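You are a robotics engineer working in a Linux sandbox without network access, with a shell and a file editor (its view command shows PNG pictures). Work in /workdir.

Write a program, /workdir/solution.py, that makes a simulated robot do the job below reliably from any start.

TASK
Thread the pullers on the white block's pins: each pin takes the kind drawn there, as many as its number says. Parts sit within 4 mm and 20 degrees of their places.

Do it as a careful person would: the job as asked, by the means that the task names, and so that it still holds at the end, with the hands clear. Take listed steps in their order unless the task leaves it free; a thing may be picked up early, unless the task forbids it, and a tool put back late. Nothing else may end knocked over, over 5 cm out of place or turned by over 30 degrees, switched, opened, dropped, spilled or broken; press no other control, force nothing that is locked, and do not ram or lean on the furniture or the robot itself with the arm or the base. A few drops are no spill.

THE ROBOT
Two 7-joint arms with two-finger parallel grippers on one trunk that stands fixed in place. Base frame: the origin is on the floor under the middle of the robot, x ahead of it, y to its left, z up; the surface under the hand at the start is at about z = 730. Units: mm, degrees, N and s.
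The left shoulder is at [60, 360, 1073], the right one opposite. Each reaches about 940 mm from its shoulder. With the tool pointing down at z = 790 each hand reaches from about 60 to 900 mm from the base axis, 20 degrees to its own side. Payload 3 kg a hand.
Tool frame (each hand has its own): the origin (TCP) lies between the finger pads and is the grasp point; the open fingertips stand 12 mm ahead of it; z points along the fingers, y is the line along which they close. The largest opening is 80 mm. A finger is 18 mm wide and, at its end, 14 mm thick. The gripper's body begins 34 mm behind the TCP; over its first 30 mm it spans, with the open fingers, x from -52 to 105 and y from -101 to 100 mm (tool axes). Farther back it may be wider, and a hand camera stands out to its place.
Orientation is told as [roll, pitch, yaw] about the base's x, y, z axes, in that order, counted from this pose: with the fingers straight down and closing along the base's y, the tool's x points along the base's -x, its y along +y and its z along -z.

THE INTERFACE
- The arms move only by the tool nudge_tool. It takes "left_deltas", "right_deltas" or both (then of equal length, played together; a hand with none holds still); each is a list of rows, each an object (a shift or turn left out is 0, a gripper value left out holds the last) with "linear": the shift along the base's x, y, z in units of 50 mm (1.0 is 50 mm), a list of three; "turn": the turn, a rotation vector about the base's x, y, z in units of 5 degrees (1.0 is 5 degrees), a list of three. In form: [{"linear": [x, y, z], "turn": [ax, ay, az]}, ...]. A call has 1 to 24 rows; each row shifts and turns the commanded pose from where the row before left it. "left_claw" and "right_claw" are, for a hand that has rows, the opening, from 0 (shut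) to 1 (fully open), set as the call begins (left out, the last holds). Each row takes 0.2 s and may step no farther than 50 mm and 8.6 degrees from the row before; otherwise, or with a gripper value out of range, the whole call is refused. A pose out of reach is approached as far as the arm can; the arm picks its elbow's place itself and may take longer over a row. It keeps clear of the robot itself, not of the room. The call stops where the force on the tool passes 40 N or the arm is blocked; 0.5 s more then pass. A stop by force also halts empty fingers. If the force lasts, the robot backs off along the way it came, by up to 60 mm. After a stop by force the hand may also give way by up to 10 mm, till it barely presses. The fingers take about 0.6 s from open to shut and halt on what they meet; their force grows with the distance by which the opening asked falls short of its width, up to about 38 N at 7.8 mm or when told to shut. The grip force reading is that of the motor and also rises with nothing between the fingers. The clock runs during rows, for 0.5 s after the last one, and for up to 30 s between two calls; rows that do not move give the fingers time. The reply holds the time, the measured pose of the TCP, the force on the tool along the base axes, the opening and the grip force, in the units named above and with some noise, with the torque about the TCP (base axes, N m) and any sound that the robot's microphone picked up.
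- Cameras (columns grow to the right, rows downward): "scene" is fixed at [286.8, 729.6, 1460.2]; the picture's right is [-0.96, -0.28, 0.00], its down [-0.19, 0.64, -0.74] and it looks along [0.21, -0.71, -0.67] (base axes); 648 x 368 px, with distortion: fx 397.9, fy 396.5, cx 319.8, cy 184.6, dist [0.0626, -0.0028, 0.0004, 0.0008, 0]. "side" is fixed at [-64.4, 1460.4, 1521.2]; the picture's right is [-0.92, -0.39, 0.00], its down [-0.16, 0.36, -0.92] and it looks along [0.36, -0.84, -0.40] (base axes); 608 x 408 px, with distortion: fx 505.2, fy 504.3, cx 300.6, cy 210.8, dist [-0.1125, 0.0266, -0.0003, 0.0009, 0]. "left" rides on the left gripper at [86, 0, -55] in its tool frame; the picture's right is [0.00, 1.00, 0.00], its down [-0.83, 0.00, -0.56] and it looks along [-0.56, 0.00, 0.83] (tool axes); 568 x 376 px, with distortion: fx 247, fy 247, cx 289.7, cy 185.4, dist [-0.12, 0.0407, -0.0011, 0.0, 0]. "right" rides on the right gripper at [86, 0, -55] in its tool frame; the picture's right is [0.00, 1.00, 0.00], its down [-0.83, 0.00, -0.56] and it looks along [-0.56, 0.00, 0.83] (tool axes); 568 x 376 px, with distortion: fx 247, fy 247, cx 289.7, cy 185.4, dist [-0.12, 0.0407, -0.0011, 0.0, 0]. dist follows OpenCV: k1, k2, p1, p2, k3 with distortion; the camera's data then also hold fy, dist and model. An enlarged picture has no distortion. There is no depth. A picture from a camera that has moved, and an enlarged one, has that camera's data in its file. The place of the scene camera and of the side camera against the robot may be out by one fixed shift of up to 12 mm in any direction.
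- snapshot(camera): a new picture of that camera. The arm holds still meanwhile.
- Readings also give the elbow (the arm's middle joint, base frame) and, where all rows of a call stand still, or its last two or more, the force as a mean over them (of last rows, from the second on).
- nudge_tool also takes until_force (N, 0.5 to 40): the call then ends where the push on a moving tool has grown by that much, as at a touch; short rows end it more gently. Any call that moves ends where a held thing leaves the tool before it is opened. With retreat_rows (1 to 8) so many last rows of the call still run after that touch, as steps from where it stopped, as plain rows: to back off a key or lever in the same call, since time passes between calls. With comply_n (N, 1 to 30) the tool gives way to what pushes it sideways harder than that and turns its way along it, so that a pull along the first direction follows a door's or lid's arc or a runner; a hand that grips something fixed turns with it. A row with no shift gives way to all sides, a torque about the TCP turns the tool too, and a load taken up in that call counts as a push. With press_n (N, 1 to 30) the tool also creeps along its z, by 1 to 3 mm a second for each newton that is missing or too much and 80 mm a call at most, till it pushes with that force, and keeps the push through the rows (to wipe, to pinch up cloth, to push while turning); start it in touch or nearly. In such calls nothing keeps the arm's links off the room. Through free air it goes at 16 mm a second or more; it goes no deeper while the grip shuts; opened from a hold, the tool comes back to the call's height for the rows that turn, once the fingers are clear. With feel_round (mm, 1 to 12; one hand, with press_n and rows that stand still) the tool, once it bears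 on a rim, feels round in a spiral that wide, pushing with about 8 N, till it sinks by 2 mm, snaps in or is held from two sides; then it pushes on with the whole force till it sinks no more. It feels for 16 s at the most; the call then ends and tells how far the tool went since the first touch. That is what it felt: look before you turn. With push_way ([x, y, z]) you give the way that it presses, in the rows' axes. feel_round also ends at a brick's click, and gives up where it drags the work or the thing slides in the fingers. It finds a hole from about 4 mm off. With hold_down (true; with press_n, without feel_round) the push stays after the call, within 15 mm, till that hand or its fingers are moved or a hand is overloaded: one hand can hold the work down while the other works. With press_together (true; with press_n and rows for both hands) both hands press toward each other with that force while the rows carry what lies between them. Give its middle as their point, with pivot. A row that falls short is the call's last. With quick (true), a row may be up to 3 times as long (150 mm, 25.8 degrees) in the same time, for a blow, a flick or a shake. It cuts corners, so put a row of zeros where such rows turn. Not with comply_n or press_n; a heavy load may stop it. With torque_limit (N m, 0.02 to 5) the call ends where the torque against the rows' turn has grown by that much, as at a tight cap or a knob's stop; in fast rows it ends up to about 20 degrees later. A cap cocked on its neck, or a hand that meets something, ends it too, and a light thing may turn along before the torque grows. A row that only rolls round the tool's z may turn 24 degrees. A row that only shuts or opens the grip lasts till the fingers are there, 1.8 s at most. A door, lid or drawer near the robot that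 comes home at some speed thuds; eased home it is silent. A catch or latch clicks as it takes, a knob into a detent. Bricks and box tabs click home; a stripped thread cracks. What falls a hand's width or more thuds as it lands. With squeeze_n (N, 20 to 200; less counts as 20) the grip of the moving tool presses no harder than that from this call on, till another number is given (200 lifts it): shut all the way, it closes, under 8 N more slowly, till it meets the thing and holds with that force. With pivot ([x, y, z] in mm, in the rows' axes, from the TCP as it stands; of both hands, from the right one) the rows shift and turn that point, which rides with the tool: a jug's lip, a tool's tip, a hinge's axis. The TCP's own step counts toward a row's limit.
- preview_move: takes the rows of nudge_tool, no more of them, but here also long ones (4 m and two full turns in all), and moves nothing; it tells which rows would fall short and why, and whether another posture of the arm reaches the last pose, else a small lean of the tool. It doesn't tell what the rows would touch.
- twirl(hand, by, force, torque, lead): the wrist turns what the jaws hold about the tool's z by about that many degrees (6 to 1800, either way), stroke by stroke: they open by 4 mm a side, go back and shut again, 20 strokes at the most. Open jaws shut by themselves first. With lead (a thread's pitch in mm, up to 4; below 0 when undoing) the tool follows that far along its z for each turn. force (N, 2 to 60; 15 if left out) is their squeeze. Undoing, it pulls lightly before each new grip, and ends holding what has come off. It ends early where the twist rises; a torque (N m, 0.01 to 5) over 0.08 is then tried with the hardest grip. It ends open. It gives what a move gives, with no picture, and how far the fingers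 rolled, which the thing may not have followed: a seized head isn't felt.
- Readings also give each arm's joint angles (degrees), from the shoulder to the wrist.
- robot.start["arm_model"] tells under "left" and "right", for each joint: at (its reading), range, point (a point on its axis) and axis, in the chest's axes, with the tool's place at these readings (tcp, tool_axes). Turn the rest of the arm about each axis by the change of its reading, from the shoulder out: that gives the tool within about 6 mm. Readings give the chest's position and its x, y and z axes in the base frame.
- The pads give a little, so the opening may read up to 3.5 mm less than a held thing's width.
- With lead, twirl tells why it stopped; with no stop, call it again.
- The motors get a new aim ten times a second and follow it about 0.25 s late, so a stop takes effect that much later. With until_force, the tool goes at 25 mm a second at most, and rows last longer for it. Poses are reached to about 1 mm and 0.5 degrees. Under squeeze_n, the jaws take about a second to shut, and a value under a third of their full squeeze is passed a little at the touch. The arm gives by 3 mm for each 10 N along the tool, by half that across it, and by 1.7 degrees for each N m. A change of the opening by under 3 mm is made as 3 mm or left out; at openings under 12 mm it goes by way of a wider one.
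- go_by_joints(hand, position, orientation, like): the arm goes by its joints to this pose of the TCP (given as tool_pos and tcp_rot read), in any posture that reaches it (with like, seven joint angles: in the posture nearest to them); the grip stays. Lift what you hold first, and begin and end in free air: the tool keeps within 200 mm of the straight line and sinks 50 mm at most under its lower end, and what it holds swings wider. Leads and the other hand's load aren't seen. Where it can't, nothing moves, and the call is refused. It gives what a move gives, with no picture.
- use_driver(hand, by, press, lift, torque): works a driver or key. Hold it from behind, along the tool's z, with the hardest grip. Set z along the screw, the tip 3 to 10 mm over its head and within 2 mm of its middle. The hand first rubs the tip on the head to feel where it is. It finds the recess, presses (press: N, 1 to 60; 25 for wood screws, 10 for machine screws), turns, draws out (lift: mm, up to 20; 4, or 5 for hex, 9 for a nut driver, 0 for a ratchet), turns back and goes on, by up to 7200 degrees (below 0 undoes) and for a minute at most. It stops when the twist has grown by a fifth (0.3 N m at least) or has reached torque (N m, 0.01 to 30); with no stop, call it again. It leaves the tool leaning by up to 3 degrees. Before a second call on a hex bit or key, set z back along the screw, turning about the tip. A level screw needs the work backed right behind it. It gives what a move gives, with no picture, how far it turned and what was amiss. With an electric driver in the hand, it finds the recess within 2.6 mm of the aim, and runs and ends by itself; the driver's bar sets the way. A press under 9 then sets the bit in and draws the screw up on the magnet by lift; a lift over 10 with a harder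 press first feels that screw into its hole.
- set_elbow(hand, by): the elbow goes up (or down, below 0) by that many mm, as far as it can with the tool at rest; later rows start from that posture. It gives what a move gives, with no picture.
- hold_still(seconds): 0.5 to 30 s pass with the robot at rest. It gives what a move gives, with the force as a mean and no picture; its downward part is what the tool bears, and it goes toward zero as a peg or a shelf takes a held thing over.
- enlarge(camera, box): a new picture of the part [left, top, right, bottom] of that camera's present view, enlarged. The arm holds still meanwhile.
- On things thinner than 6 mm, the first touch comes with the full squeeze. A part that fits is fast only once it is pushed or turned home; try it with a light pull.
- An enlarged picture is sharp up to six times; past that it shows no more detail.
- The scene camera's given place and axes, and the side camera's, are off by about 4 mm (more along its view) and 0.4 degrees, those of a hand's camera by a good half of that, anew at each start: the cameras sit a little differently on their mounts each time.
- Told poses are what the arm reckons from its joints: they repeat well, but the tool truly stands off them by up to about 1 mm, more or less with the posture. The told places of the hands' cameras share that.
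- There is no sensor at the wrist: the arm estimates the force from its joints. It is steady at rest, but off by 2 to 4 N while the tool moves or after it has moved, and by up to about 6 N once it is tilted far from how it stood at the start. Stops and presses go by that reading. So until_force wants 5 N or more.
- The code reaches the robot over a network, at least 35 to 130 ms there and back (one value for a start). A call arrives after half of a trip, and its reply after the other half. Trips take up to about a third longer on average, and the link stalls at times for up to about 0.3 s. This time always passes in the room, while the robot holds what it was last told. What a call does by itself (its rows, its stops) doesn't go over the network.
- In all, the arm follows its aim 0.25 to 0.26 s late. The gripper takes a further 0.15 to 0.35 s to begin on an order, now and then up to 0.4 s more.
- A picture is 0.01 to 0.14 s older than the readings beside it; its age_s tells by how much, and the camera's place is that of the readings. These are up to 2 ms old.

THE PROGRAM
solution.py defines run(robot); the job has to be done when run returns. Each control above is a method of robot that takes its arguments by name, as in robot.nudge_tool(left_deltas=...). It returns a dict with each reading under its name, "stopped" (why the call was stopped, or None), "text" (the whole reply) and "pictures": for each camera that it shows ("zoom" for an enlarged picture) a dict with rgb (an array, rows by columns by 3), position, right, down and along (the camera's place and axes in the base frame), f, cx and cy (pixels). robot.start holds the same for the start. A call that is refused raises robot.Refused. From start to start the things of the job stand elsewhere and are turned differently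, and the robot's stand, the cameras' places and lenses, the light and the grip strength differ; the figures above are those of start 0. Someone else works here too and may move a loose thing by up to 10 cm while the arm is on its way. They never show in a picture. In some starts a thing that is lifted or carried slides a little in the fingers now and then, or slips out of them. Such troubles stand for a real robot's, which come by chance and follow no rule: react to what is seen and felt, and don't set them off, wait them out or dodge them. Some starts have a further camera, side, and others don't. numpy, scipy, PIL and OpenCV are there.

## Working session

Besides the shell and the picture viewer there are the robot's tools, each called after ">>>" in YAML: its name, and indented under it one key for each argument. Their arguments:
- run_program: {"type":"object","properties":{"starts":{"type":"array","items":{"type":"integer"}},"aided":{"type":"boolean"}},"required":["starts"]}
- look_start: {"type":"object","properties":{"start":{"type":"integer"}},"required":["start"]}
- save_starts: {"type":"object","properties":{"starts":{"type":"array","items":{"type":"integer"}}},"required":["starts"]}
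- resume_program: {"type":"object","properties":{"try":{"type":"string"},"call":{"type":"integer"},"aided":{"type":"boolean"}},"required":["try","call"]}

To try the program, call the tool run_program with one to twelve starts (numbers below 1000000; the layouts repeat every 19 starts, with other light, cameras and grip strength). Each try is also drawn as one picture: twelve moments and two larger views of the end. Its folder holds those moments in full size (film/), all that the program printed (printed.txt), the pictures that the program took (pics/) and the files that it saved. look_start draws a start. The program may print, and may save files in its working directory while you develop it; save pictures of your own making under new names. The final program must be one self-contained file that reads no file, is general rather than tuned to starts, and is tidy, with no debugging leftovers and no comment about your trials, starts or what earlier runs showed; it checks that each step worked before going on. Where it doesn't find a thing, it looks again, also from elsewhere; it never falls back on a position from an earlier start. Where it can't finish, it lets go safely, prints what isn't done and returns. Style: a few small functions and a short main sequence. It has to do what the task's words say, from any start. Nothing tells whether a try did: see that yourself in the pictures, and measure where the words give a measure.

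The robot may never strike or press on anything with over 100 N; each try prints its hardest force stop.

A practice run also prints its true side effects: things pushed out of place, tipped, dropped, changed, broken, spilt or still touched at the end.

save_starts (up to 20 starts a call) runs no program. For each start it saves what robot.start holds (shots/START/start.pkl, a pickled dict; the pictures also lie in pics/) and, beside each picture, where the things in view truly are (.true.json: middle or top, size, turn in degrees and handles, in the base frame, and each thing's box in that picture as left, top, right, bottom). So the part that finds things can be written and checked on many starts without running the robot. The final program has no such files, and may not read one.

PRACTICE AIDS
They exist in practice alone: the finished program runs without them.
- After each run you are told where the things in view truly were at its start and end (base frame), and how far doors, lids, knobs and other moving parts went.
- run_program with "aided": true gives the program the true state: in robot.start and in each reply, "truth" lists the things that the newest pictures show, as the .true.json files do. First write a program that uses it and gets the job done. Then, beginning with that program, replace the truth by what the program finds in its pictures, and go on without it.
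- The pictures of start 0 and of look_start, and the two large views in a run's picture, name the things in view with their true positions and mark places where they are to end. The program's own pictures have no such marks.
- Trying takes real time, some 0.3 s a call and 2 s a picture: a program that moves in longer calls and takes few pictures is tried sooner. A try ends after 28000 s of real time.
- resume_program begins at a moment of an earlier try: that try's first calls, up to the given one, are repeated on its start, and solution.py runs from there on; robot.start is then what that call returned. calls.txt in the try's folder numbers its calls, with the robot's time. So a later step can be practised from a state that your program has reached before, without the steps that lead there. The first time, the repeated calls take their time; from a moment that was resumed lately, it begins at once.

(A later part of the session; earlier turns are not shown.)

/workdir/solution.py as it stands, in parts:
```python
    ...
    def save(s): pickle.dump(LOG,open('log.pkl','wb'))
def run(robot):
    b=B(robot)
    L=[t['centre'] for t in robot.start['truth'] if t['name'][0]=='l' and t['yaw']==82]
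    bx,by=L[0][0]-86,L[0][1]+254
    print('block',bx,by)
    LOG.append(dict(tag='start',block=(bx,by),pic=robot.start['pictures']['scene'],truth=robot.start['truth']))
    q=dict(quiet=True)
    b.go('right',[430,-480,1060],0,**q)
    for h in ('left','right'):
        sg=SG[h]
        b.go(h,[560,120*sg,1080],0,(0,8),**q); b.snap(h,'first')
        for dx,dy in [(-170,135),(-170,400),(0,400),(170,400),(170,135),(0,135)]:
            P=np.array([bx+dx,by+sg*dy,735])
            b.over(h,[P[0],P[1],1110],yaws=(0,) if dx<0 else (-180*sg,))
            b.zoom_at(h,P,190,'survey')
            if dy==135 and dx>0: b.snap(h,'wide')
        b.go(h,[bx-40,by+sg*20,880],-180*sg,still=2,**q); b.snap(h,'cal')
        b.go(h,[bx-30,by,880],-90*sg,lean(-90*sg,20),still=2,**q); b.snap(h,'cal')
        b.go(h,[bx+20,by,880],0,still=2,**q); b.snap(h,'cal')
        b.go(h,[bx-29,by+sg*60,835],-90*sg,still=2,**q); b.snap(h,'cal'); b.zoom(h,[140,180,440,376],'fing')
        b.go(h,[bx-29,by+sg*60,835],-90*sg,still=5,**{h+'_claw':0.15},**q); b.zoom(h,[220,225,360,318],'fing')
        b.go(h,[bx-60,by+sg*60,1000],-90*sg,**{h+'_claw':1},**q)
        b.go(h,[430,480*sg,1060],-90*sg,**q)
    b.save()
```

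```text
left [ 572.2  375.  1034.6] -180 [  0. -15.] [ 399. -182.] -> [572.3, 373.1, 1034.4] -180.2 [-0.1, 1.8, 1.1] 79.9 0.0 [7.3, -9.8, -8.8, 140.2, -1.4, 34.3, -180.8] None []
left [ 742.2  375.  1034.6] -180 [  0. -15.] [ 561. -181.] -> [742.1, 375.7, 1034.5] -180.0 [1.0, 0.8, 2.2] 79.9 0.1 [6.1, 18.2, -8.2, 104.4, 4.7, 42.9, -184.5] None []
left [ 742.2  110.  1034.6] -180 [  0. -15.] [ 608. -158.] -> [742.2, 110.2, 1034.8] -179.7 [1.6, 2.6, 0.6] 79.9 0.0 [22.7, 26.1, -1.9, 91.7, -6.0, 48.3, -155.2] None []
left [ 572.2  110.  1034.6] -180 [  0. -15.] [ 459. -151.] -> [573.2, 109.0, 1034.9] -179.9 [2.1, 0.6, 2.2] 79.9 0.1 [26.6, 0.6, 0.6, 127.5, -11.4, 39.0, -144.5] None []
right [ 539.8 -160.  1034.6] 0 [ 0. 15.] [518.  21.] -> [540.4, -158.4, 1034.8] 0.0 [-0.2, -0.3, 0.9] 79.9 0.0 [15.4, 5.8, 5.6, 114.6, 5.1, 74.1, 19.0] None []
right [ 539.8 -425.  1034.6] 0 [ 0. 15.] [488.  -7.] -> [538.6, -424.9, 1034.6] 0.2 [0.2, 0.7, 1.5] 79.9 0.1 [0.8, -0.3, -7.9, 122.1, -1.8, 72.9, -6.5] None []
right [ 572.2 -425.  1034.6] 180 [ -0. -15.] [ 403. -188.] -> [573.7, -424.3, 1034.4] 180.1 [-0.6, -0.3, 0.8] 79.9 0.1 [8.8, -9.0, -16.3, 138.9, -0.8, 35.1, -187.1] None []
right [ 742.2 -425.  1034.6] 180 [ -0. -15.] [ 564. -186.] -> [741.6, -426.3, 1035.0] 179.8 [-0.2, -1.0, 0.8] 79.9 0.1 [10.6, 19.4, -18.0, 103.3, 10.6, 44.0, -192.2] None []
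right [ 742.2 -160.  1034.6] 180 [ -0. -15.] [ 591. -162.] -> [742.6, -159.6, 1034.2] 180.2 [-0.6, -0.7, 1.3] 79.9 0.0 [28.9, 23.6, -13.5, 96.8, 1.0, 45.5, -163.6] None []
right [ 572.2 -160.  1034.6] 180 [ -0. -15.] [ 438. -156.] -> [571.9, -159.9, 1033.4] 179.7 [-0.8, -2.1, 2.2] 79.9 0.1 [34.0, -3.1, -11.6, 132.2, -10.2, 37.4, -150.0] None []

start 3: the program ran to its end; ended at 72 s after 59 calls; force stops 0; side effects: none; picture: runs/005_start3/film.png
truly, at the start (base frame, mm): ribbed bag puller middle [790.0, 239.0, 732.0], turned -102.0 degrees; ribbed bag puller middle [518.0, 219.0, 745.0], turned -173.0 degrees; ribbed bag puller middle [486.0, -301.0, 745.0], turned -151.0 degrees; ribbed bag puller middle [529.0, 294.0, 745.0], turned -9.0 degrees; ribbed bag puller middle [487.0, -390.0, 745.0], turned -177.0 degrees; ribbed bag puller middle [727.0, -421.0, 745.0], turned 90.0 degrees; ribbed bag puller middle [785.0, 152.0, 738.0], turned 48.0 degrees; ribbed bag puller middle [781.0, -150.0, 738.0], turned -72.0 degrees; teardrop bag puller middle [528.0, 173.0, 745.0], turned 102.0 degrees; teardrop bag puller middle [510.0, -138.0, 741.0], turned 125.0 degrees; teardrop bag puller middle [686.0, -392.0, 745.0], turned -130.0 degrees; teardrop bag puller middle [585.0, 141.0, 745.0], turned -117.0 degrees; teardrop bag puller middle [473.0, 4.0, 741.0], turned 81.0 degrees; teardrop bag puller middle [466.0, 148.0, 745.0], turned 21.0 degrees; long bag puller middle [727.0, -329.0, 745.0], turned 82.0 degrees; long bag puller middle [532.0, -421.0, 745.0], turned 84.0 degrees
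truly, at the end (base frame, mm): ribbed bag puller middle [790.0, 239.0, 732.0], turned -102.0 degrees; ribbed bag puller middle [518.0, 219.0, 745.0], turned -173.0 degrees; ribbed bag puller middle [486.0, -301.0, 745.0], turned -151.0 degrees; ribbed bag puller middle [529.0, 294.0, 745.0], turned -9.0 degrees; ribbed bag puller middle [487.0, -390.0, 745.0], turned -177.0 degrees; ribbed bag puller middle [727.0, -421.0, 745.0], turned 90.0 degrees; ribbed bag puller middle [785.0, 152.0, 738.0], turned 48.0 degrees; ribbed bag puller middle [781.0, -150.0, 738.0], turned -72.0 degrees; teardrop bag puller middle [528.0, 173.0, 745.0], turned 102.0 degrees; teardrop bag puller middle [510.0, -138.0, 741.0], turned 125.0 degrees; teardrop bag puller middle [686.0, -392.0, 745.0], turned -130.0 degrees; teardrop bag puller middle [585.0, 141.0, 745.0], turned -117.0 degrees; teardrop bag puller middle [473.0, 4.0, 741.0], turned 81.0 degrees; teardrop bag puller middle [466.0, 148.0, 745.0], turned 21.0 degrees; long bag puller middle [727.0, -329.0, 745.0], turned 82.0 degrees; long bag puller middle [532.0, -421.0, 745.0], turned 84.0 degrees
block 641.0 -75.0
left [ 539.8   60.  1034.6] 0 [ 0. 15.] [557.  29.] -> [539.2, 59.8, 1035.3] 0.2 [-1.0, 0.7, -0.1] 80.0 0.2 [16.9, 12.7, 13.8, 105.8, 4.7, 74.7, 29.2] None []
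left [ 539.8  325.  1034.6] 0 [ 0. 15.] [486.   4.] -> [540.4, 324.8, 1035.1] -0.1 [0.3, 0.3, -0.6] 80.0 0.0 [2.2, -0.7, 1.4, 122.5, 1.5, 72.8, 2.9] None []
left [ 572.2  325.  1034.6] -180 [  0. -15.] [ 400. -176.] -> [572.5, 324.8, 1034.4] -180.2 [-0.4, 0.2, -0.5] 80.0 0.1 [11.1, -9.6, -7.0, 140.1, -3.8, 34.3, -173.3] None []
left [ 742.2  325.  1034.6] -180 [  0. -15.] [ 562. -177.] -> [741.9, 324.5, 1035.3] -180.0 [0.7, -0.7, 1.8] 80.0 0.1 [9.4, 18.1, -6.8, 104.4, 2.0, 42.7, -178.2] None []
left [ 742.2   60.  1034.6] -180 [  0. -15.] [ 627. -154.] -> [742.1, 60.0, 1035.0] -180.0 [0.0, -1.1, 0.9] 80.0 0.0 [27.7, 29.9, -3.5, 85.8, -6.0, 50.7, -151.8] None []
left [ 572.2   60.  1034.6] -180 [  0. -15.] [ 484. -147.] -> [571.8, 60.3, 1033.9] -180.0 [0.6, -1.7, 0.9] 80.0 0.1 [32.5, 4.2, -0.9, 123.0, -11.8, 40.3, -140.1] None []
right [ 539.8 -210.  1034.6] 0 [ 0. 15.] [503.  16.] -> [539.6, -211.3, 1034.9] 0.2 [-0.4, 0.8, -0.2] 80.0 0.2 [11.7, 2.5, 4.0, 118.8, 4.5, 72.9, 13.6] None []
right [ 539.8 -475.  1034.6] 0 [ 0. 15.] [496. -12.] -> [539.6, -474.6, 1034.3] 0.0 [-0.5, 1.2, -0.7] 80.0 0.0 [-2.6, 1.4, -9.7, 120.1, -3.2, 73.3, -11.1] None []
right [ 572.2 -475.  1034.6] 180 [ -0. -15.] [ 412. -194.] -> [571.9, -474.0, 1034.6] 179.9 [1.0, 0.4, -1.0] 80.0 0.1 [3.9, -7.9, -17.0, 137.6, 2.2, 35.4, -194.7] None []
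right [ 742.2 -475.  1034.6] 180 [ -0. -15.] [ 571. -190.] -> [742.5, -475.7, 1035.3] 179.6 [-0.2, -0.1, -1.8] 80.0 0.1 [5.7, 20.5, -17.6, 101.6, 12.5, 44.7, -197.5] None []
right [ 742.2 -210.  1034.6] 180 [ -0. -15.] [ 578. -167.] -> [741.4, -211.9, 1034.1] 180.1 [0.0, 1.1, -0.1] 80.0 0.0 [24.9, 21.1, -13.5, 100.5, 1.9, 44.3, -168.3] None []
right [ 572.2 -210.  1034.6] 180 [ -0. -15.] [ 421. -162.] -> [572.9, -206.8, 1034.0] 180.1 [0.0, 0.3, -1.7] 80.0 0.2 [29.0, -5.6, -11.5, 135.3, -9.7, 36.3, -155.6] None []

start 4: the program ran to its end; ended at 76 s after 59 calls; force stops 0; side effects: none; picture: runs/005_start4/film.png
truly, at the start (base frame, mm): ribbed bag puller middle [861.0, 332.0, 732.0], turned 74.0 degrees; ribbed bag puller middle [428.0, 107.0, 738.0], turned -41.0 degrees; ribbed bag puller middle [629.0, -271.0, 745.0], turned -98.0 degrees; ribbed bag puller middle [521.0, 419.0, 745.0], turned 59.0 degrees; ribbed bag puller middle [575.0, -295.0, 745.0], turned -43.0 degrees; ribbed bag puller middle [788.0, -235.0, 737.0], turned -49.0 degrees; ribbed bag puller middle [730.0, 405.0, 745.0], turned 145.0 degrees; ribbed bag puller middle [796.0, -304.0, 732.0], turned 15.0 degrees; teardrop bag puller middle [648.0, 306.0, 745.0], turned -177.0 degrees; teardrop bag puller middle [485.0, -79.0, 741.0], turned -15.0 degrees; teardrop bag puller middle [698.0, -307.0, 745.0], turned -148.0 degrees; teardrop bag puller middle [424.0, 174.0, 737.0], turned -47.0 degrees; teardrop bag puller middle [503.0, 115.0, 741.0], turned 142.0 degrees; teardrop bag puller middle [579.0, 324.0, 745.0], turned -73.0 degrees; long bag puller middle [727.0, -179.0, 745.0], turned 82.0 degrees; long bag puller middle [532.0, -271.0, 745.0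], turned 84.0 degrees
truly, at the end (base frame, mm): ribbed bag puller middle [861.0, 332.0, 732.0], turned 74.0 degrees; ribbed bag puller middle [428.0, 107.0, 738.0], turned -41.0 degrees; ribbed bag puller middle [629.0, -271.0, 745.0], turned -98.0 degrees; ribbed bag puller middle [521.0, 419.0, 745.0], turned 59.0 degrees; ribbed bag puller middle [575.0, -295.0, 745.0], turned -43.0 degrees; ribbed bag puller middle [788.0, -235.0, 737.0], turned -49.0 degrees; ribbed bag puller middle [730.0, 405.0, 745.0], turned 145.0 degrees; ribbed bag puller middle [796.0, -304.0, 732.0], turned 15.0 degrees; teardrop bag puller middle [648.0, 306.0, 745.0], turned -177.0 degrees; teardrop bag puller middle [485.0, -79.0, 741.0], turned -15.0 degrees; teardrop bag puller middle [698.0, -307.0, 745.0], turned -148.0 degrees; teardrop bag puller middle [424.0, 174.0, 737.0], turned -47.0 degrees; teardrop bag puller middle [503.0, 115.0, 741.0], turned 142.0 degrees; teardrop bag puller middle [579.0, 324.0, 745.0], turned -73.0 degrees; long bag puller middle [727.0, -179.0, 745.0], turned 82.0 degrees; long bag puller middle [532.0, -271.0, 745.0], turned 84.0 degrees
block 641.0 75.0
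left [ 539.8  210.  1034.6] 0 [ 0. 15.] [503.  16.] -> [539.2, 209.6, 1034.8] 0.1 [-0.3, -1.3, -0.7] 79.9 0.1 [3.7, 2.6, 12.1, 118.7, 4.3, 73.1, 14.2] None []
left [ 539.8  475.  1034.6] 0 [ 0. 15.] [496. -12.] -> [540.4, 475.9, 1035.4] -0.2 [0.0, -0.9, -0.5] 79.9 0.1 [-10.2, 1.5, -2.3, 119.8, -3.1, 73.4, -11.4] None []
left [ 572.2  475.  1034.6] -180 [  0. -15.] [ 412. -194.] -> [572.3, 475.2, 1035.0] -179.8 [0.4, 0.7, -1.7] 79.9 0.1 [-3.0, -7.5, -10.2, 137.4, 3.9, 35.7, -196.1] None []
left [ 742.2  475.  1034.6] -180 [  0. -15.] [ 571. -190.] -> [742.4, 475.5, 1034.8] -180.0 [-0.3, 0.3, -0.4] 79.9 0.1 [-2.7, 20.0, -8.2, 101.6, 8.2, 44.4, -195.1] None []
left [ 742.2  210.  1034.6] -180 [  0. -15.] [ 578. -167.] -> [742.9, 209.6, 1035.0] -180.1 [-0.2, -0.9, -0.9] 79.9 0.0 [14.9, 20.9, -2.0, 99.9, -4.3, 44.6, -164.4] None []
left [ 572.2  210.  1034.6] -180 [  0. -15.] [ 421. -162.] -> [571.3, 210.6, 1033.8] -180.1 [1.3, 0.0, -1.5] 79.9 0.1 [16.6, -6.2, 0.4, 136.3, -7.0, 35.4, -158.0] None []
right [ 539.8  -60.  1034.6] 0 [ 0. 15.] [557.  29.] -> [539.6, -59.6, 1035.4] 0.0 [-0.3, 0.4, -1.3] 79.9 0.0 [23.8, 12.4, 6.5, 105.9, 6.0, 74.6, 28.1] None []
right [ 539.8 -325.  1034.6] 0 [ 0. 15.] [486.   4.] -> [539.1, -325.4, 1034.3] -0.3 [-0.4, 0.8, -0.5] 79.9 0.1 [9.0, -0.4, -5.4, 122.2, 1.5, 73.4, 3.2] None []
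right [ 572.2 -325.  1034.6] 180 [ -0. -15.] [ 400. -176.] -> [572.2, -325.0, 1034.0] 180.4 [0.3, -1.5, 0.8] 79.9 0.1 [17.0, -9.6, -13.0, 139.7, -5.0, 35.1, -172.8] None []
right [ 742.2 -325.  1034.6] 180 [ -0. -15.] [ 562. -177.] -> [741.5, -326.6, 1036.1] 179.8 [0.5, -0.7, 1.1] 79.9 0.0 [17.0, 18.3, -15.4, 104.8, 6.1, 42.4, -180.8] None []
right [ 742.2  -60.  1034.6] 180 [ -0. -15.] [ 627. -154.] -> [743.1, -59.8, 1034.5] 179.8 [-1.4, -0.4, -0.2] 79.9 0.0 [33.4, 30.5, -10.7, 85.3, -1.4, 51.0, -154.2] None []
right [ 572.2  -60.  1034.6] 180 [ -0. -15.] [ 484. -147.] -> [572.5, -58.9, 1033.7] 179.8 [-0.7, -1.0, 1.5] 79.9 0.1 [40.5, 4.6, -8.7, 122.4, -10.9, 40.8, -140.4] None []

start 5: the program ran to its end; ended at 77 s after 59 calls; force stops 0; side effects: none; picture: runs/005_start5/film.png
truly, at the start (base frame, mm): ribbed bag puller middle [648.0, 228.0, 745.0], turned 69.0 degrees; ribbed bag puller middle [601.0, 141.0, 741.0], turned -1.0 degrees; ribbed bag puller middle [508.0, 277.0, 745.0], turned -163.0 degrees; ribbed bag puller middle [557.0, -387.0, 745.0], turned -84.0 degrees; ribbed bag puller middle [741.0, -324.0, 737.0], turned 11.0 degrees; ribbed bag puller middle [691.0, 310.0, 745.0], turned -137.0 degrees; ribbed bag puller middle [734.0, -149.0, 738.0], turned -1.0 degrees; teardrop bag puller middle [426.0, 258.0, 745.0], turned -128.0 degrees; teardrop bag puller middle [430.0, -286.0, 745.0], turned -115.0 degrees; teardrop bag puller middle [628.0, -371.0, 745.0], turned -97.0 degrees; teardrop bag puller middle [409.0, -6.0, 741.0], turned -131.0 degrees; teardrop bag puller middle [527.0, 222.0, 745.0], turned -49.0 degrees; teardrop bag puller middle [394.0, 66.0, 741.0], turned -83.0 degrees; long bag puller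 middle [677.0, -279.0, 745.0], turned 82.0 degrees; long bag puller middle [482.0, -371.0, 745.0], turned 84.0 degrees; long bag puller middle [433.0, 321.0, 745.0], turned 90.0 degrees
truly, at the end (base frame, mm): ribbed bag puller middle [648.0, 228.0, 745.0], turned 69.0 degrees; ribbed bag puller middle [601.0, 141.0, 741.0], turned -1.0 degrees; ribbed bag puller middle [671.0, -461.0, 732.0], turned -5.0 degrees; ribbed bag puller middle [508.0, 277.0, 745.0], turned -163.0 degrees; ribbed bag puller middle [557.0, -387.0, 745.0], turned -84.0 degrees; ribbed bag puller middle [741.0, -324.0, 737.0], turned 11.0 degrees; ribbed bag puller middle [691.0, 310.0, 745.0], turned -137.0 degrees; ribbed bag puller middle [734.0, -149.0, 738.0], turned -1.0 degrees; teardrop bag puller middle [426.0, 258.0, 745.0], turned -128.0 degrees; teardrop bag puller middle [430.0, -286.0, 745.0], turned -115.0 degrees; teardrop bag puller middle [628.0, -371.0, 745.0], turned -97.0 degrees; teardrop bag puller middle [409.0, -6.0, 741.0], turned -131.0 degrees; teardrop bag puller middle [527.0, 222.0, 745.0], turned -49.0 degrees; teardrop bag puller middle [394.0, 66.0, 741.0], turned -83.0 degrees; long bag puller middle [677.0, -279.0, 745.0], turned 82.0 degrees; long bag puller middle [482.0, -371.0, 745.0], turned 84.0 degrees
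block 591.0 -25.0
left [ 489.8  110.  1034.6] 0 [ 0. 15.] [493.  27.] -> [490.7, 110.9, 1035.5] 0.3 [-0.8, -0.7, 1.3] 80.0 0.1 [10.8, 0.9, 16.7, 120.8, 7.5, 71.4, 24.7] None []
left [ 489.8  375.  1034.6] 0 [ 0. 15.] [439.  -2.] -> [489.8, 374.7, 1034.6] 0.0 [-0.3, -0.3, 1.1] 80.0 0.0 [-2.9, -9.0, 1.0, 132.1, -0.2, 71.9, -1.8] None []
left [ 522.2  375.  1034.6] -180 [  0. -15.] [ 352. -182.] -> [521.9, 374.1, 1034.0] -180.3 [0.5, 0.1, 2.3] 80.0 0.0 [17.7, -19.5, -20.0, 148.9, -10.3, 34.9, -174.7] None []
left [ 692.2  375.  1034.6] -180 [  0. -15.] [ 513. -181.] -> [692.7, 375.3, 1034.7] -179.7 [-1.1, 1.9, 0.6] 80.0 0.1 [20.1, 10.5, -22.3, 116.1, 7.2, 39.2, -186.1] None []
left [ 692.2  110.  1034.6] -180 [  0. -15.] [ 563. -157.] -> [691.2, 109.2, 1035.0] -179.9 [0.7, -0.3, 0.8] 80.0 0.1 [33.9, 18.2, -12.3, 104.3, -2.7, 44.2, -155.6] None []
left [ 522.2  110.  1034.6] -180 [  0. -15.] [ 418. -149.] -> [522.2, 110.8, 1034.4] -179.9 [0.9, 1.1, 2.1] 80.0 0.1 [38.4, -7.0, -8.7, 136.4, -13.8, 38.0, -140.3] None []
right [ 489.8 -160.  1034.6] 0 [ 0. 15.] [474.  22.] -> [490.3, -157.0, 1033.9] 0.2 [-0.5, 1.9, 1.6] 80.0 0.0 [25.6, -2.1, -2.5, 124.5, 5.9, 71.5, 20.3] None []
right [ 489.8 -425.  1034.6] 0 [ 0. 15.] [443.  -8.] -> [489.4, -426.4, 1034.2] -0.1 [-0.2, 3.3, 0.7] 80.0 0.0 [14.6, -9.0, -22.1, 131.4, -4.9, 71.9, -4.6] None []
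right [ 522.2 -425.  1034.6] 180 [ -0. -15.] [ 357. -189.] -> [521.2, -423.9, 1034.4] 180.3 [-1.0, 1.1, -0.2] 80.0 0.0 [35.2, -24.2, -44.3, 147.6, -23.8, 37.1, -171.6] None []
right [ 692.2 -425.  1034.6] 180 [ -0. -15.] [ 516. -186.] -> [691.7, -425.1, 1035.5] 179.5 [-1.9, 1.8, 1.4] 80.0 0.0 [43.3, 16.1, -52.0, 114.9, 21.5, 41.7, -200.0] None []
right [ 692.2 -160.  1034.6] 180 [ -0. -15.] [ 545. -161.] -> [691.9, -159.8, 1034.8] 180.0 [-0.4, 1.3, 0.3] 80.0 0.1 [62.2, 21.3, -47.7, 108.4, 16.1, 43.3, -171.9] None []
right [ 522.2 -160.  1034.6] 180 [ -0. -15.] [ 395. -154.] -> [523.9, -159.5, 1033.8] 180.0 [-0.8, 0.6, 1.4] 80.0 0.0 [74.3, -15.3, -49.2, 139.2, -28.0, 40.4, -135.4] None []

start 6: the program ran to its end; ended at 76 s after 59 calls; force stops 0; side effects: none; picture: runs/005_start6/film.png
truly, at the start (base frame, mm): ribbed bag puller middle [733.0, 347.0, 738.0], turned 67.0 degrees; ribbed bag puller middle [450.0, 107.0, 741.0], turned 136.0 degrees; ribbed bag puller middle [439.0, -364.0, 745.0], turned -47.0 degrees; ribbed bag puller middle [437.0, 194.0, 741.0], turned 17.0 degrees; ribbed bag puller middle [532.0, -357.0, 745.0], turned 64.0 degrees; ribbed bag puller middle [736.0, -170.0, 732.0], turned 104.0 degrees; ribbed bag puller middle [671.0, 329.0, 745.0], turned -65.0 degrees; ribbed bag puller middle [628.0, -229.0, 745.0], turned -87.0 degrees; teardrop bag puller middle [515.0, 300.0, 745.0], turned -177.0 degrees; teardrop bag puller middle [380.0, -244.0, 738.0], turned 99.0 degrees; teardrop bag puller middle [626.0, -300.0, 745.0], turned -33.0 degrees; teardrop bag puller middle [511.0, 232.0, 745.0], turned 67.0 degrees; teardrop bag puller middle [606.0, 465.0, 738.0], turned 72.0 degrees; teardrop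 bag puller middle [585.0, 290.0, 745.0], turned 9.0 degrees; long bag puller middle [677.0, -229.0, 745.0], turned 82.0 degrees; long bag puller middle [482.0, -321.0, 745.0], turned 84.0 degrees
truly, at the end (base frame, mm): ribbed bag puller middle [733.0, 347.0, 738.0], turned 67.0 degrees; ribbed bag puller middle [450.0, 107.0, 741.0], turned 136.0 degrees; ribbed bag puller middle [439.0, -364.0, 745.0], turned -47.0 degrees; ribbed bag puller middle [437.0, 194.0, 741.0], turned 17.0 degrees; ribbed bag puller middle [532.0, -357.0, 745.0], turned 64.0 degrees; ribbed bag puller middle [736.0, -170.0, 732.0], turned 104.0 degrees; ribbed bag puller middle [671.0, 329.0, 745.0], turned -65.0 degrees; ribbed bag puller middle [628.0, -229.0, 745.0], turned -87.0 degrees; teardrop bag puller middle [515.0, 300.0, 745.0], turned -177.0 degrees; teardrop bag puller middle [380.0, -244.0, 738.0], turned 99.0 degrees; teardrop bag puller middle [626.0, -300.0, 745.0], turned -33.0 degrees; teardrop bag puller middle [511.0, 232.0, 745.0], turned 67.0 degrees; teardrop bag puller middle [606.0, 465.0, 738.0], turned 72.0 degrees; teardrop bag puller middle [585.0, 290.0, 745.0], turned 9.0 degrees; long bag puller middle [677.0, -229.0, 745.0], turned 82.0 degrees; long bag puller middle [482.0, -321.0, 745.0], turned 84.0 degrees
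block 591.0 25.0
left [ 489.8  160.  1034.6] 0 [ 0. 15.] [474.  22.] -> [489.8, 161.2, 1034.2] 0.1 [-0.7, -2.0, 2.9] 80.0 0.0 [5.6, -2.6, 16.7, 125.1, 7.3, 71.3, 19.0] None []
left [ 489.8  425.  1034.6] 0 [ 0. 15.] [443.  -8.] -> [489.3, 424.9, 1035.4] -0.1 [-1.2, -1.3, 1.0] 80.0 0.2 [-8.1, -8.4, 0.2, 131.4, -2.1, 72.0, -7.1] None []
left [ 522.2  425.  1034.6] -180 [  0. -15.] [ 357. -189.] -> [522.4, 424.8, 1034.6] -180.1 [1.8, 0.7, 1.9] 80.0 0.0 [13.2, -18.8, -22.1, 147.9, -7.3, 35.2, -183.3] None []
left [ 692.2  425.  1034.6] -180 [  0. -15.] [ 516. -186.] -> [691.4, 425.1, 1035.2] -180.0 [-0.1, -1.3, 2.7] 80.0 0.1 [16.2, 11.0, -23.1, 115.6, 9.1, 39.6, -192.3] None []
left [ 692.2  160.  1034.6] -180 [  0. -15.] [ 545. -161.] -> [692.0, 158.8, 1034.1] -179.9 [0.9, 0.4, 3.0] 80.0 0.0 [30.8, 15.3, -13.1, 108.8, -2.4, 41.9, -159.7] None []
left [ 522.2  160.  1034.6] -180 [  0. -15.] [ 395. -154.] -> [522.8, 161.1, 1033.9] -179.8 [2.3, -1.5, 1.6] 80.0 0.0 [33.9, -10.9, -9.6, 140.9, -13.3, 36.6, -145.8] None []
right [ 489.8 -110.  1034.6] 0 [ 0. 15.] [493.  27.] -> [490.0, -110.6, 1035.1] 0.3 [-0.9, 0.4, -2.2] 80.0 0.1 [17.0, 0.9, 10.6, 120.9, 7.2, 71.3, 24.4] None []
right [ 489.8 -375.  1034.6] 0 [ 0. 15.] [439.  -2.] -> [490.5, -374.3, 1034.9] -0.2 [-1.6, 0.9, -2.1] 80.0 0.0 [2.8, -8.9, -4.4, 132.0, -1.0, 71.9, -0.9] None []
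right [ 522.2 -375.  1034.6] 180 [ -0. -15.] [ 352. -182.] -> [521.7, -375.9, 1034.5] 180.4 [-0.4, 0.3, 0.8] 80.0 0.0 [23.8, -20.6, -26.5, 149.0, -14.7, 34.9, -171.9] None []
right [ 692.2 -375.  1034.6] 180 [ -0. -15.] [ 513. -181.] -> [692.6, -374.7, 1035.0] 179.8 [-1.7, 0.3, 0.7] 80.0 0.0 [27.5, 11.5, -30.0, 115.5, 9.2, 40.4, -187.3] None []
right [ 692.2 -110.  1034.6] 180 [ -0. -15.] [ 563. -157.] -> [692.4, -110.5, 1034.0] 179.9 [-1.7, -0.7, -0.2] 80.0 0.0 [43.5, 19.3, -23.0, 104.3, 2.3, 43.8, -158.7] None []
right [ 522.2 -110.  1034.6] 180 [ -0. -15.] [ 418. -149.] -> [522.8, -109.3, 1034.9] 180.0 [-1.0, 0.9, -2.3] 80.0 0.2 [49.7, -7.1, -19.8, 136.0, -15.8, 38.4, -138.9] None []

start 7: the program ran to its end; ended at 71 s after 59 calls; force stops 0; side effects: none; picture: runs/005_start7/film.png
truly, at the start (base frame, mm): ribbed bag puller middle [629.0, 118.0, 745.0], turned -142.0 degrees; ribbed bag puller middle [433.0, -20.0, 741.0], turned -84.0 degrees; ribbed bag puller middle [653.0, -563.0, 738.0], turned -65.0 degrees; ribbed bag puller middle [484.0, 277.0, 745.0], turned -167.0 degrees; ribbed bag puller middle [451.0, -286.0, 741.0], turned -97.0 degrees; ribbed bag puller middle [607.0, -503.0, 745.0], turned 55.0 degrees; ribbed bag puller middle [671.0, 183.0, 745.0], turned 135.0 degrees; ribbed bag puller middle [628.0, -379.0, 745.0], turned -87.0 degrees; teardrop bag puller middle [467.0, -152.0, 741.0], turned -101.0 degrees; teardrop bag puller middle [422.0, -89.0, 741.0], turned 47.0 degrees; teardrop bag puller middle [754.0, -420.0, 732.0], turned -88.0 degrees; teardrop bag puller middle [570.0, 79.0, 745.0], turned 15.0 degrees; teardrop bag puller middle [586.0, 315.0, 737.0], turned -62.0 degrees; teardrop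 bag puller middle [402.0, -175.0, 741.0], turned -135.0 degrees; long bag puller middle [677.0, -379.0, 745.0], turned 82.0 degrees; long bag puller middle [482.0, -471.0, 745.0], turned 84.0 degrees
truly, at the end (base frame, mm): ribbed bag puller middle [629.0, 118.0, 745.0], turned -142.0 degrees; ribbed bag puller middle [433.0, -20.0, 741.0], turned -84.0 degrees; ribbed bag puller middle [653.0, -563.0, 738.0], turned -65.0 degrees; ribbed bag puller middle [484.0, 277.0, 745.0], turned -167.0 degrees; ribbed bag puller middle [451.0, -286.0, 741.0], turned -97.0 degrees; ribbed bag puller middle [607.0, -503.0, 745.0], turned 55.0 degrees; ribbed bag puller middle [671.0, 183.0, 745.0], turned 135.0 degrees; ribbed bag puller middle [628.0, -379.0, 745.0], turned -87.0 degrees; teardrop bag puller middle [467.0, -152.0, 741.0], turned -101.0 degrees; teardrop bag puller middle [422.0, -89.0, 741.0], turned 47.0 degrees; teardrop bag puller middle [754.0, -420.0, 732.0], turned -88.0 degrees; teardrop bag puller middle [570.0, 79.0, 745.0], turned 15.0 degrees; teardrop bag puller middle [586.0, 315.0, 737.0], turned -62.0 degrees; teardrop bag puller middle [402.0, -175.0, 741.0], turned -135.0 degrees; long bag puller middle [677.0, -379.0, 745.0], turned 82.0 degrees; long bag puller middle [482.0, -471.0, 745.0], turned 84.0 degrees
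block 591.0 -125.0
left [ 489.8   10.  1034.6] 0 [ 0. 15.] [541.  36.] -> [490.8, 9.9, 1034.5] 0.2 [0.0, 1.9, 1.9] 80.0 0.1 [19.5, 10.6, 17.7, 109.3, 6.4, 72.7, 34.9] None []
left [ 489.8  275.  1034.6] 0 [ 0. 15.] [445.  10.] -> [489.2, 275.5, 1034.3] -0.1 [-1.5, -2.0, 1.2] 80.0 0.0 [5.4, -8.1, 4.4, 131.3, 3.7, 71.3, 7.9] None []
left [ 522.2  275.  1034.6] -180 [  0. -15.] [ 360. -168.] -> [521.9, 275.9, 1034.6] -180.0 [-0.1, -1.5, 1.6] 80.0 0.0 [22.9, -17.5, -12.4, 147.6, -10.7, 35.0, -161.5] None []
left [ 692.2  275.  1034.6] -180 [  0. -15.] [ 519. -172.] -> [692.6, 275.0, 1034.8] -180.2 [-0.7, -0.4, 0.9] 80.0 0.0 [22.4, 11.1, -15.0, 114.7, 1.8, 39.8, -173.5] None []
left [ 692.2   10.  1034.6] -180 [  0. -15.] [ 607. -149.] -> [691.5, 9.0, 1035.3] -179.9 [0.4, 0.3, 1.5] 80.0 0.2 [37.9, 26.2, -8.8, 91.7, -5.3, 49.7, -146.5] None []
left [ 522.2   10.  1034.6] -180 [  0. -15.] [ 474. -139.] -> [522.6, 9.8, 1033.8] -180.1 [0.3, -2.1, 1.6] 80.0 0.1 [44.4, 2.6, -5.6, 124.7, -13.9, 41.6, -131.7] None []
right [ 489.8 -260.  1034.6] 0 [ 0. 15.] [448.  12.] -> [489.2, -260.4, 1035.1] 0.2 [2.3, 0.7, 2.1] 80.0 0.0 [5.3, -7.7, 6.3, 130.7, 4.1, 71.5, 9.5] None []
right [ 489.8 -525.  1034.6] 0 [ 0. 15.] [463. -19.] -> [490.7, -524.3, 1035.0] -0.2 [-1.7, -1.4, 0.0] 80.0 0.1 [-8.8, -4.3, -10.0, 126.8, -5.9, 71.9, -15.9] None []
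right [ 522.2 -525.  1034.6] 180 [ -0. -15.] [ 382. -202.] -> [522.7, -524.4, 1034.4] 180.0 [0.6, 0.8, -0.3] 80.0 0.0 [7.2, -14.6, -27.8, 143.2, -2.4, 35.9, -198.9] None []
right [ 692.2 -525.  1034.6] 180 [ -0. -15.] [ 535. -196.] -> [691.9, -525.5, 1036.1] 180.0 [-0.4, 0.1, 2.1] 80.0 0.1 [9.6, 14.9, -26.5, 110.4, 15.4, 42.9, -205.4] None []
right [ 692.2 -260.  1034.6] 180 [ -0. -15.] [ 521. -170.] -> [691.9, -260.8, 1034.1] 179.7 [0.4, -1.0, 1.6] 80.0 0.0 [25.9, 11.4, -17.2, 114.7, 1.1, 39.4, -170.9] None []
right [ 522.2 -260.  1034.6] 180 [ -0. -15.] [ 363. -166.] -> [522.8, -259.7, 1033.6] 180.2 [1.1, -0.3, -1.7] 80.0 0.0 [30.3, -17.0, -17.7, 146.8, -14.6, 35.3, -156.7] None []

start 8: the program ran to its end; ended at 72 s after 59 calls; force stops 0; side effects: none; picture: runs/005_start8/film.png
truly, at the start (base frame, mm): ribbed bag puller middle [753.0, 19.0, 732.0], turned 83.0 degrees; ribbed bag puller middle [457.0, 32.0, 741.0], turned -178.0 degrees; ribbed bag puller middle [427.0, 172.0, 745.0], turned 164.0 degrees; ribbed bag puller middle [685.0, -424.0, 745.0], turned 9.0 degrees; ribbed bag puller middle [741.0, -312.0, 732.0], turned -109.0 degrees; ribbed bag puller middle [690.0, 294.0, 745.0], turned -172.0 degrees; ribbed bag puller middle [638.0, -377.0, 745.0], turned 0.0 degrees; teardrop bag puller middle [534.0, 229.0, 745.0], turned -55.0 degrees; teardrop bag puller middle [541.0, -419.0, 745.0], turned 174.0 degrees; teardrop bag puller middle [727.0, -163.0, 738.0], turned -96.0 degrees; teardrop bag puller middle [548.0, 326.0, 745.0], turned -137.0 degrees; teardrop bag puller middle [428.0, 122.0, 741.0], turned 74.0 degrees; teardrop bag puller middle [398.0, 36.0, 741.0], turned -93.0 degrees; long bag puller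 middle [677.0, -279.0, 745.0], turned 82.0 degrees; long bag puller middle [482.0, -371.0, 745.0], turned 84.0 degrees; long bag puller middle [433.0, 321.0, 745.0], turned 90.0 degrees
truly, at the end (base frame, mm): ribbed bag puller middle [753.0, 19.0, 732.0], turned 83.0 degrees; ribbed bag puller middle [457.0, 32.0, 741.0], turned -178.0 degrees; ribbed bag puller middle [493.0, -467.0, 737.0], turned 77.0 degrees; ribbed bag puller middle [427.0, 172.0, 745.0], turned 164.0 degrees; ribbed bag puller middle [685.0, -424.0, 745.0], turned 9.0 degrees; ribbed bag puller middle [741.0, -312.0, 732.0], turned -109.0 degrees; ribbed bag puller middle [690.0, 294.0, 745.0], turned -172.0 degrees; ribbed bag puller middle [638.0, -377.0, 745.0], turned 0.0 degrees; teardrop bag puller middle [534.0, 229.0, 745.0], turned -55.0 degrees; teardrop bag puller middle [541.0, -419.0, 745.0], turned 174.0 degrees; teardrop bag puller middle [727.0, -163.0, 738.0], turned -96.0 degrees; teardrop bag puller middle [548.0, 326.0, 745.0], turned -137.0 degrees; teardrop bag puller middle [428.0, 122.0, 741.0], turned 74.0 degrees; teardrop bag puller middle [398.0, 36.0, 741.0], turned -93.0 degrees; long bag puller middle [677.0, -279.0, 745.0], turned 82.0 degrees; long bag puller middle [482.0, -371.0, 745.0], turned 84.0 degrees
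block 591.0 -25.0
left [ 489.8  110.  1034.6] 0 [ 0. 15.] [493.  27.] -> [489.5, 110.6, 1035.1] 0.1 [2.4, -1.7, 1.8] 79.9 0.0 [11.7, 0.9, 16.0, 121.0, 7.3, 71.4, 24.6] None []
left [ 489.8  375.  1034.6] 0 [ 0. 15.] [439.  -2.] -> [489.9, 375.3, 1033.9] -0.1 [0.3, -1.8, -0.5] 79.9 0.0 [-2.2, -8.9, 0.3, 132.1, -0.4, 71.9, -1.8] None []
left [ 522.2  375.  1034.6] -180 [  0. -15.] [ 352. -182.] -> [523.0, 374.5, 1033.7] -180.2 [0.8, -0.2, 1.0] 79.9 0.0 [17.9, -19.3, -20.3, 148.8, -10.7, 34.8, -174.3] None []
left [ 692.2  375.  1034.6] -180 [  0. -15.] [ 513. -181.] -> [691.9, 374.6, 1034.2] -179.9 [0.4, 1.8, 0.6] 79.9 0.2 [20.5, 10.4, -22.6, 116.4, 7.3, 39.2, -186.3] None []
left [ 692.2  110.  1034.6] -180 [  0. -15.] [ 563. -157.] -> [691.2, 110.4, 1035.5] -179.6 [0.2, 1.1, 1.5] 79.9 0.0 [34.2, 18.2, -12.7, 104.3, -2.7, 44.1, -155.3] None []
left [ 522.2  110.  1034.6] -180 [  0. -15.] [ 418. -149.] -> [522.8, 109.9, 1034.0] -180.2 [1.1, 0.3, 1.2] 79.9 0.0 [38.8, -6.9, -9.0, 136.3, -13.8, 37.9, -140.6] None []
right [ 489.8 -160.  1034.6] 0 [ 0. 15.] [474.  22.] -> [489.2, -161.6, 1034.7] 0.0 [0.5, -0.4, -0.1] 79.9 0.0 [9.4, -2.9, 12.9, 125.3, 7.1, 71.2, 19.2] None []
right [ 489.8 -425.  1034.6] 0 [ 0. 15.] [443.  -8.] -> [490.1, -423.8, 1034.7] 0.0 [0.2, 0.6, 0.0] 79.9 0.0 [-4.5, -8.3, -3.0, 131.4, -2.7, 71.8, -6.2] None []
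right [ 522.2 -425.  1034.6] 180 [ -0. -15.] [ 357. -189.] -> [521.6, -426.7, 1034.3] 179.9 [-0.4, -0.1, 0.1] 79.9 0.0 [15.5, -19.2, -24.7, 148.1, -9.6, 34.8, -181.6] None []
right [ 692.2 -425.  1034.6] 180 [ -0. -15.] [ 516. -186.] -> [692.5, -425.6, 1035.0] 180.0 [-0.1, -0.7, 0.2] 79.9 0.1 [19.2, 11.5, -26.3, 115.1, 10.3, 40.2, -193.1] None []
right [ 692.2 -160.  1034.6] 180 [ -0. -15.] [ 545. -161.] -> [691.6, -159.5, 1034.1] 179.9 [-0.5, -0.1, 0.7] 79.9 0.0 [33.6, 15.5, -16.2, 108.7, -1.0, 42.1, -160.7] None []
right [ 522.2 -160.  1034.6] 180 [ -0. -15.] [ 395. -154.] -> [522.6, -159.1, 1034.1] 180.0 [0.2, -0.1, 0.7] 79.9 0.1 [41.3, -11.1, -16.6, 140.6, -15.9, 37.0, -143.8] None []

start 9: the program ran to its end; ended at 76 s after 59 calls; force stops 0; side effects: none; picture: runs/005_start9/film.png
truly, at the start (base frame, mm): ribbed bag puller middle [791.0, 96.0, 745.0], turned 153.0 degrees; ribbed bag puller middle [523.0, 156.0, 745.0], turned 116.0 degrees; ribbed bag puller middle [524.0, -443.0, 745.0], turned -132.0 degrees; ribbed bag puller middle [554.0, 312.0, 738.0], turned 139.0 degrees; ribbed bag puller middle [519.0, -385.0, 745.0], turned 116.0 degrees; ribbed bag puller middle [729.0, -462.0, 745.0], turned -53.0 degrees; ribbed bag puller middle [789.0, 150.0, 745.0], turned -157.0 degrees; ribbed bag puller middle [840.0, -335.0, 732.0], turned -120.0 degrees; teardrop bag puller middle [502.0, -57.0, 741.0], turned -121.0 degrees; teardrop bag puller middle [584.0, -400.0, 745.0], turned 84.0 degrees; teardrop bag puller middle [849.0, -456.0, 732.0], turned -15.0 degrees; teardrop bag puller middle [472.0, 261.0, 732.0], turned -78.0 degrees; teardrop bag puller middle [475.0, -140.0, 738.0], turned 39.0 degrees;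 teardrop bag puller middle [515.0, 18.0, 741.0], turned 164.0 degrees; long bag puller middle [777.0, -379.0, 745.0], turned 82.0 degrees; long bag puller middle [582.0, -471.0, 745.0], turned 84.0 degrees
truly, at the end (base frame, mm): ribbed bag puller middle [791.0, 96.0, 745.0], turned 153.0 degrees; ribbed bag puller middle [523.0, 156.0, 745.0], turned 116.0 degrees; ribbed bag puller middle [524.0, -443.0, 745.0], turned -132.0 degrees; ribbed bag puller middle [554.0, 312.0, 738.0], turned 139.0 degrees; ribbed bag puller middle [519.0, -385.0, 745.0], turned 116.0 degrees; ribbed bag puller middle [729.0, -462.0, 745.0], turned -53.0 degrees; ribbed bag puller middle [789.0, 150.0, 745.0], turned -157.0 degrees; ribbed bag puller middle [840.0, -335.0, 732.0], turned -120.0 degrees; teardrop bag puller middle [502.0, -57.0, 741.0], turned -121.0 degrees; teardrop bag puller middle [584.0, -400.0, 745.0], turned 84.0 degrees; teardrop bag puller middle [849.0, -456.0, 732.0], turned -15.0 degrees; teardrop bag puller middle [472.0, 261.0, 732.0], turned -78.0 degrees; teardrop bag puller middle [475.0, -140.0, 738.0], turned 39.0 degrees; teardrop bag puller middle [515.0, 18.0, 741.0], turned 164.0 degrees; long bag puller middle [777.0, -379.0, 745.0], turned 82.0 degrees; long bag puller middle [582.0, -471.0, 745.0], turned 84.0 degrees
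block 691.0 -125.0
left [ 589.8   10.  1034.6] 0 [ 0. 15.] [621.  31.] -> [590.0, 10.1, 1034.2] 0.2 [-2.2, 2.2, 2.6] 80.0 0.0 [24.6, 25.3, 8.0, 87.3, 4.5, 80.4, 31.2] None []
left [ 589.8  275.  1034.6] 0 [ 0. 15.] [537.   8.] -> [590.3, 273.2, 1035.0] 0.1 [-2.9, 0.2, 1.0] 80.0 0.1 [9.4, 8.7, -0.9, 110.5, 2.4, 75.6, 7.7] None []
left [ 622.2  275.  1034.6] -180 [  0. -15.] [ 452. -171.] -> [622.1, 276.8, 1034.9] -180.4 [0.3, 0.2, -0.8] 80.0 0.2 [4.9, -0.5, 3.8, 129.5, -3.8, 36.1, -168.9] None []
left [ 792.2  275.  1034.6] -180 [  0. -15.] [ 615. -173.] -> [792.7, 273.8, 1035.5] -179.9 [-1.4, 1.0, 2.2] 80.0 0.1 [4.1, 28.0, 3.6, 89.0, -5.0, 48.4, -169.9] None []
left [ 792.2   10.  1034.6] -180 [  0. -15.] [ 692. -153.] -> [791.5, 11.4, 1034.0] -179.9 [-0.6, 0.7, 0.2] 80.0 0.0 [24.2, 46.0, 4.4, 58.9, -11.1, 62.0, -148.9] None []
left [ 622.2   10.  1034.6] -180 [  0. -15.] [ 550. -145.] -> [622.6, 8.8, 1035.0] -180.0 [-0.3, 2.3, 0.8] 80.0 0.0 [26.7, 15.7, 7.2, 107.1, -14.1, 45.2, -137.7] None []
right [ 589.8 -260.  1034.6] 0 [ 0. 15.] [539.  10.] -> [589.8, -258.6, 1034.9] 0.3 [1.7, -1.9, -1.6] 80.0 0.0 [4.0, 9.2, 6.3, 109.9, 1.8, 75.9, 9.4] None []
right [ 589.8 -525.  1034.6] 0 [ 0. 15.] [552. -16.] -> [589.8, -524.9, 1034.8] 0.1 [2.1, 2.6, -0.5] 80.0 0.1 [-10.6, 11.7, -5.8, 106.6, -2.9, 76.4, -15.4] None []
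right [ 622.2 -525.  1034.6] 180 [ -0. -15.] [ 471. -198.] -> [622.0, -524.8, 1034.9] 179.9 [0.1, -0.4, -1.2] 80.0 0.0 [-19.4, 2.6, 2.4, 125.2, 7.0, 38.4, -202.0] None []
right [ 792.2 -525.  1034.6] 180 [ -0. -15.] [ 629. -194.] -> [791.3, -526.3, 1034.2] 179.6 [0.3, 1.2, 0.6] 80.0 0.0 [-16.2, 30.4, 3.5, 85.3, 2.1, 49.8, -194.2] None []
right [ 792.2 -260.  1034.6] 180 [ -0. -15.] [ 617. -172.] -> [791.8, -259.4, 1035.0] 180.0 [1.0, -0.4, -0.5] 80.0 0.0 [4.0, 28.0, 5.0, 89.2, -5.9, 48.1, -168.5] None []
right [ 622.2 -260.  1034.6] 180 [ -0. -15.] [ 455. -169.] -> [623.8, -259.5, 1034.5] 180.0 [1.2, 0.0, -0.2] 80.0 0.1 [3.3, 0.3, 7.2, 128.5, -4.5, 36.4, -166.2] None []
```

```bash
cd /workdir; python3 - <<'EOF'
s=open('dev/head2.py').read()
s=s.replace("LOG=[]\n","LOG=[]\n_f=open('out.txt','w')\ndef print(*a):\n    _f.write(' '.join(map(str,a))+'\\n'); _f.flush()\n")
open('dev/head2.py','w').write(s)
t=open('solution.py').read()
open('solution.py','w').write(s+t[t.index('def run(robot)'):])
EOF
```

```text
(no output)
```

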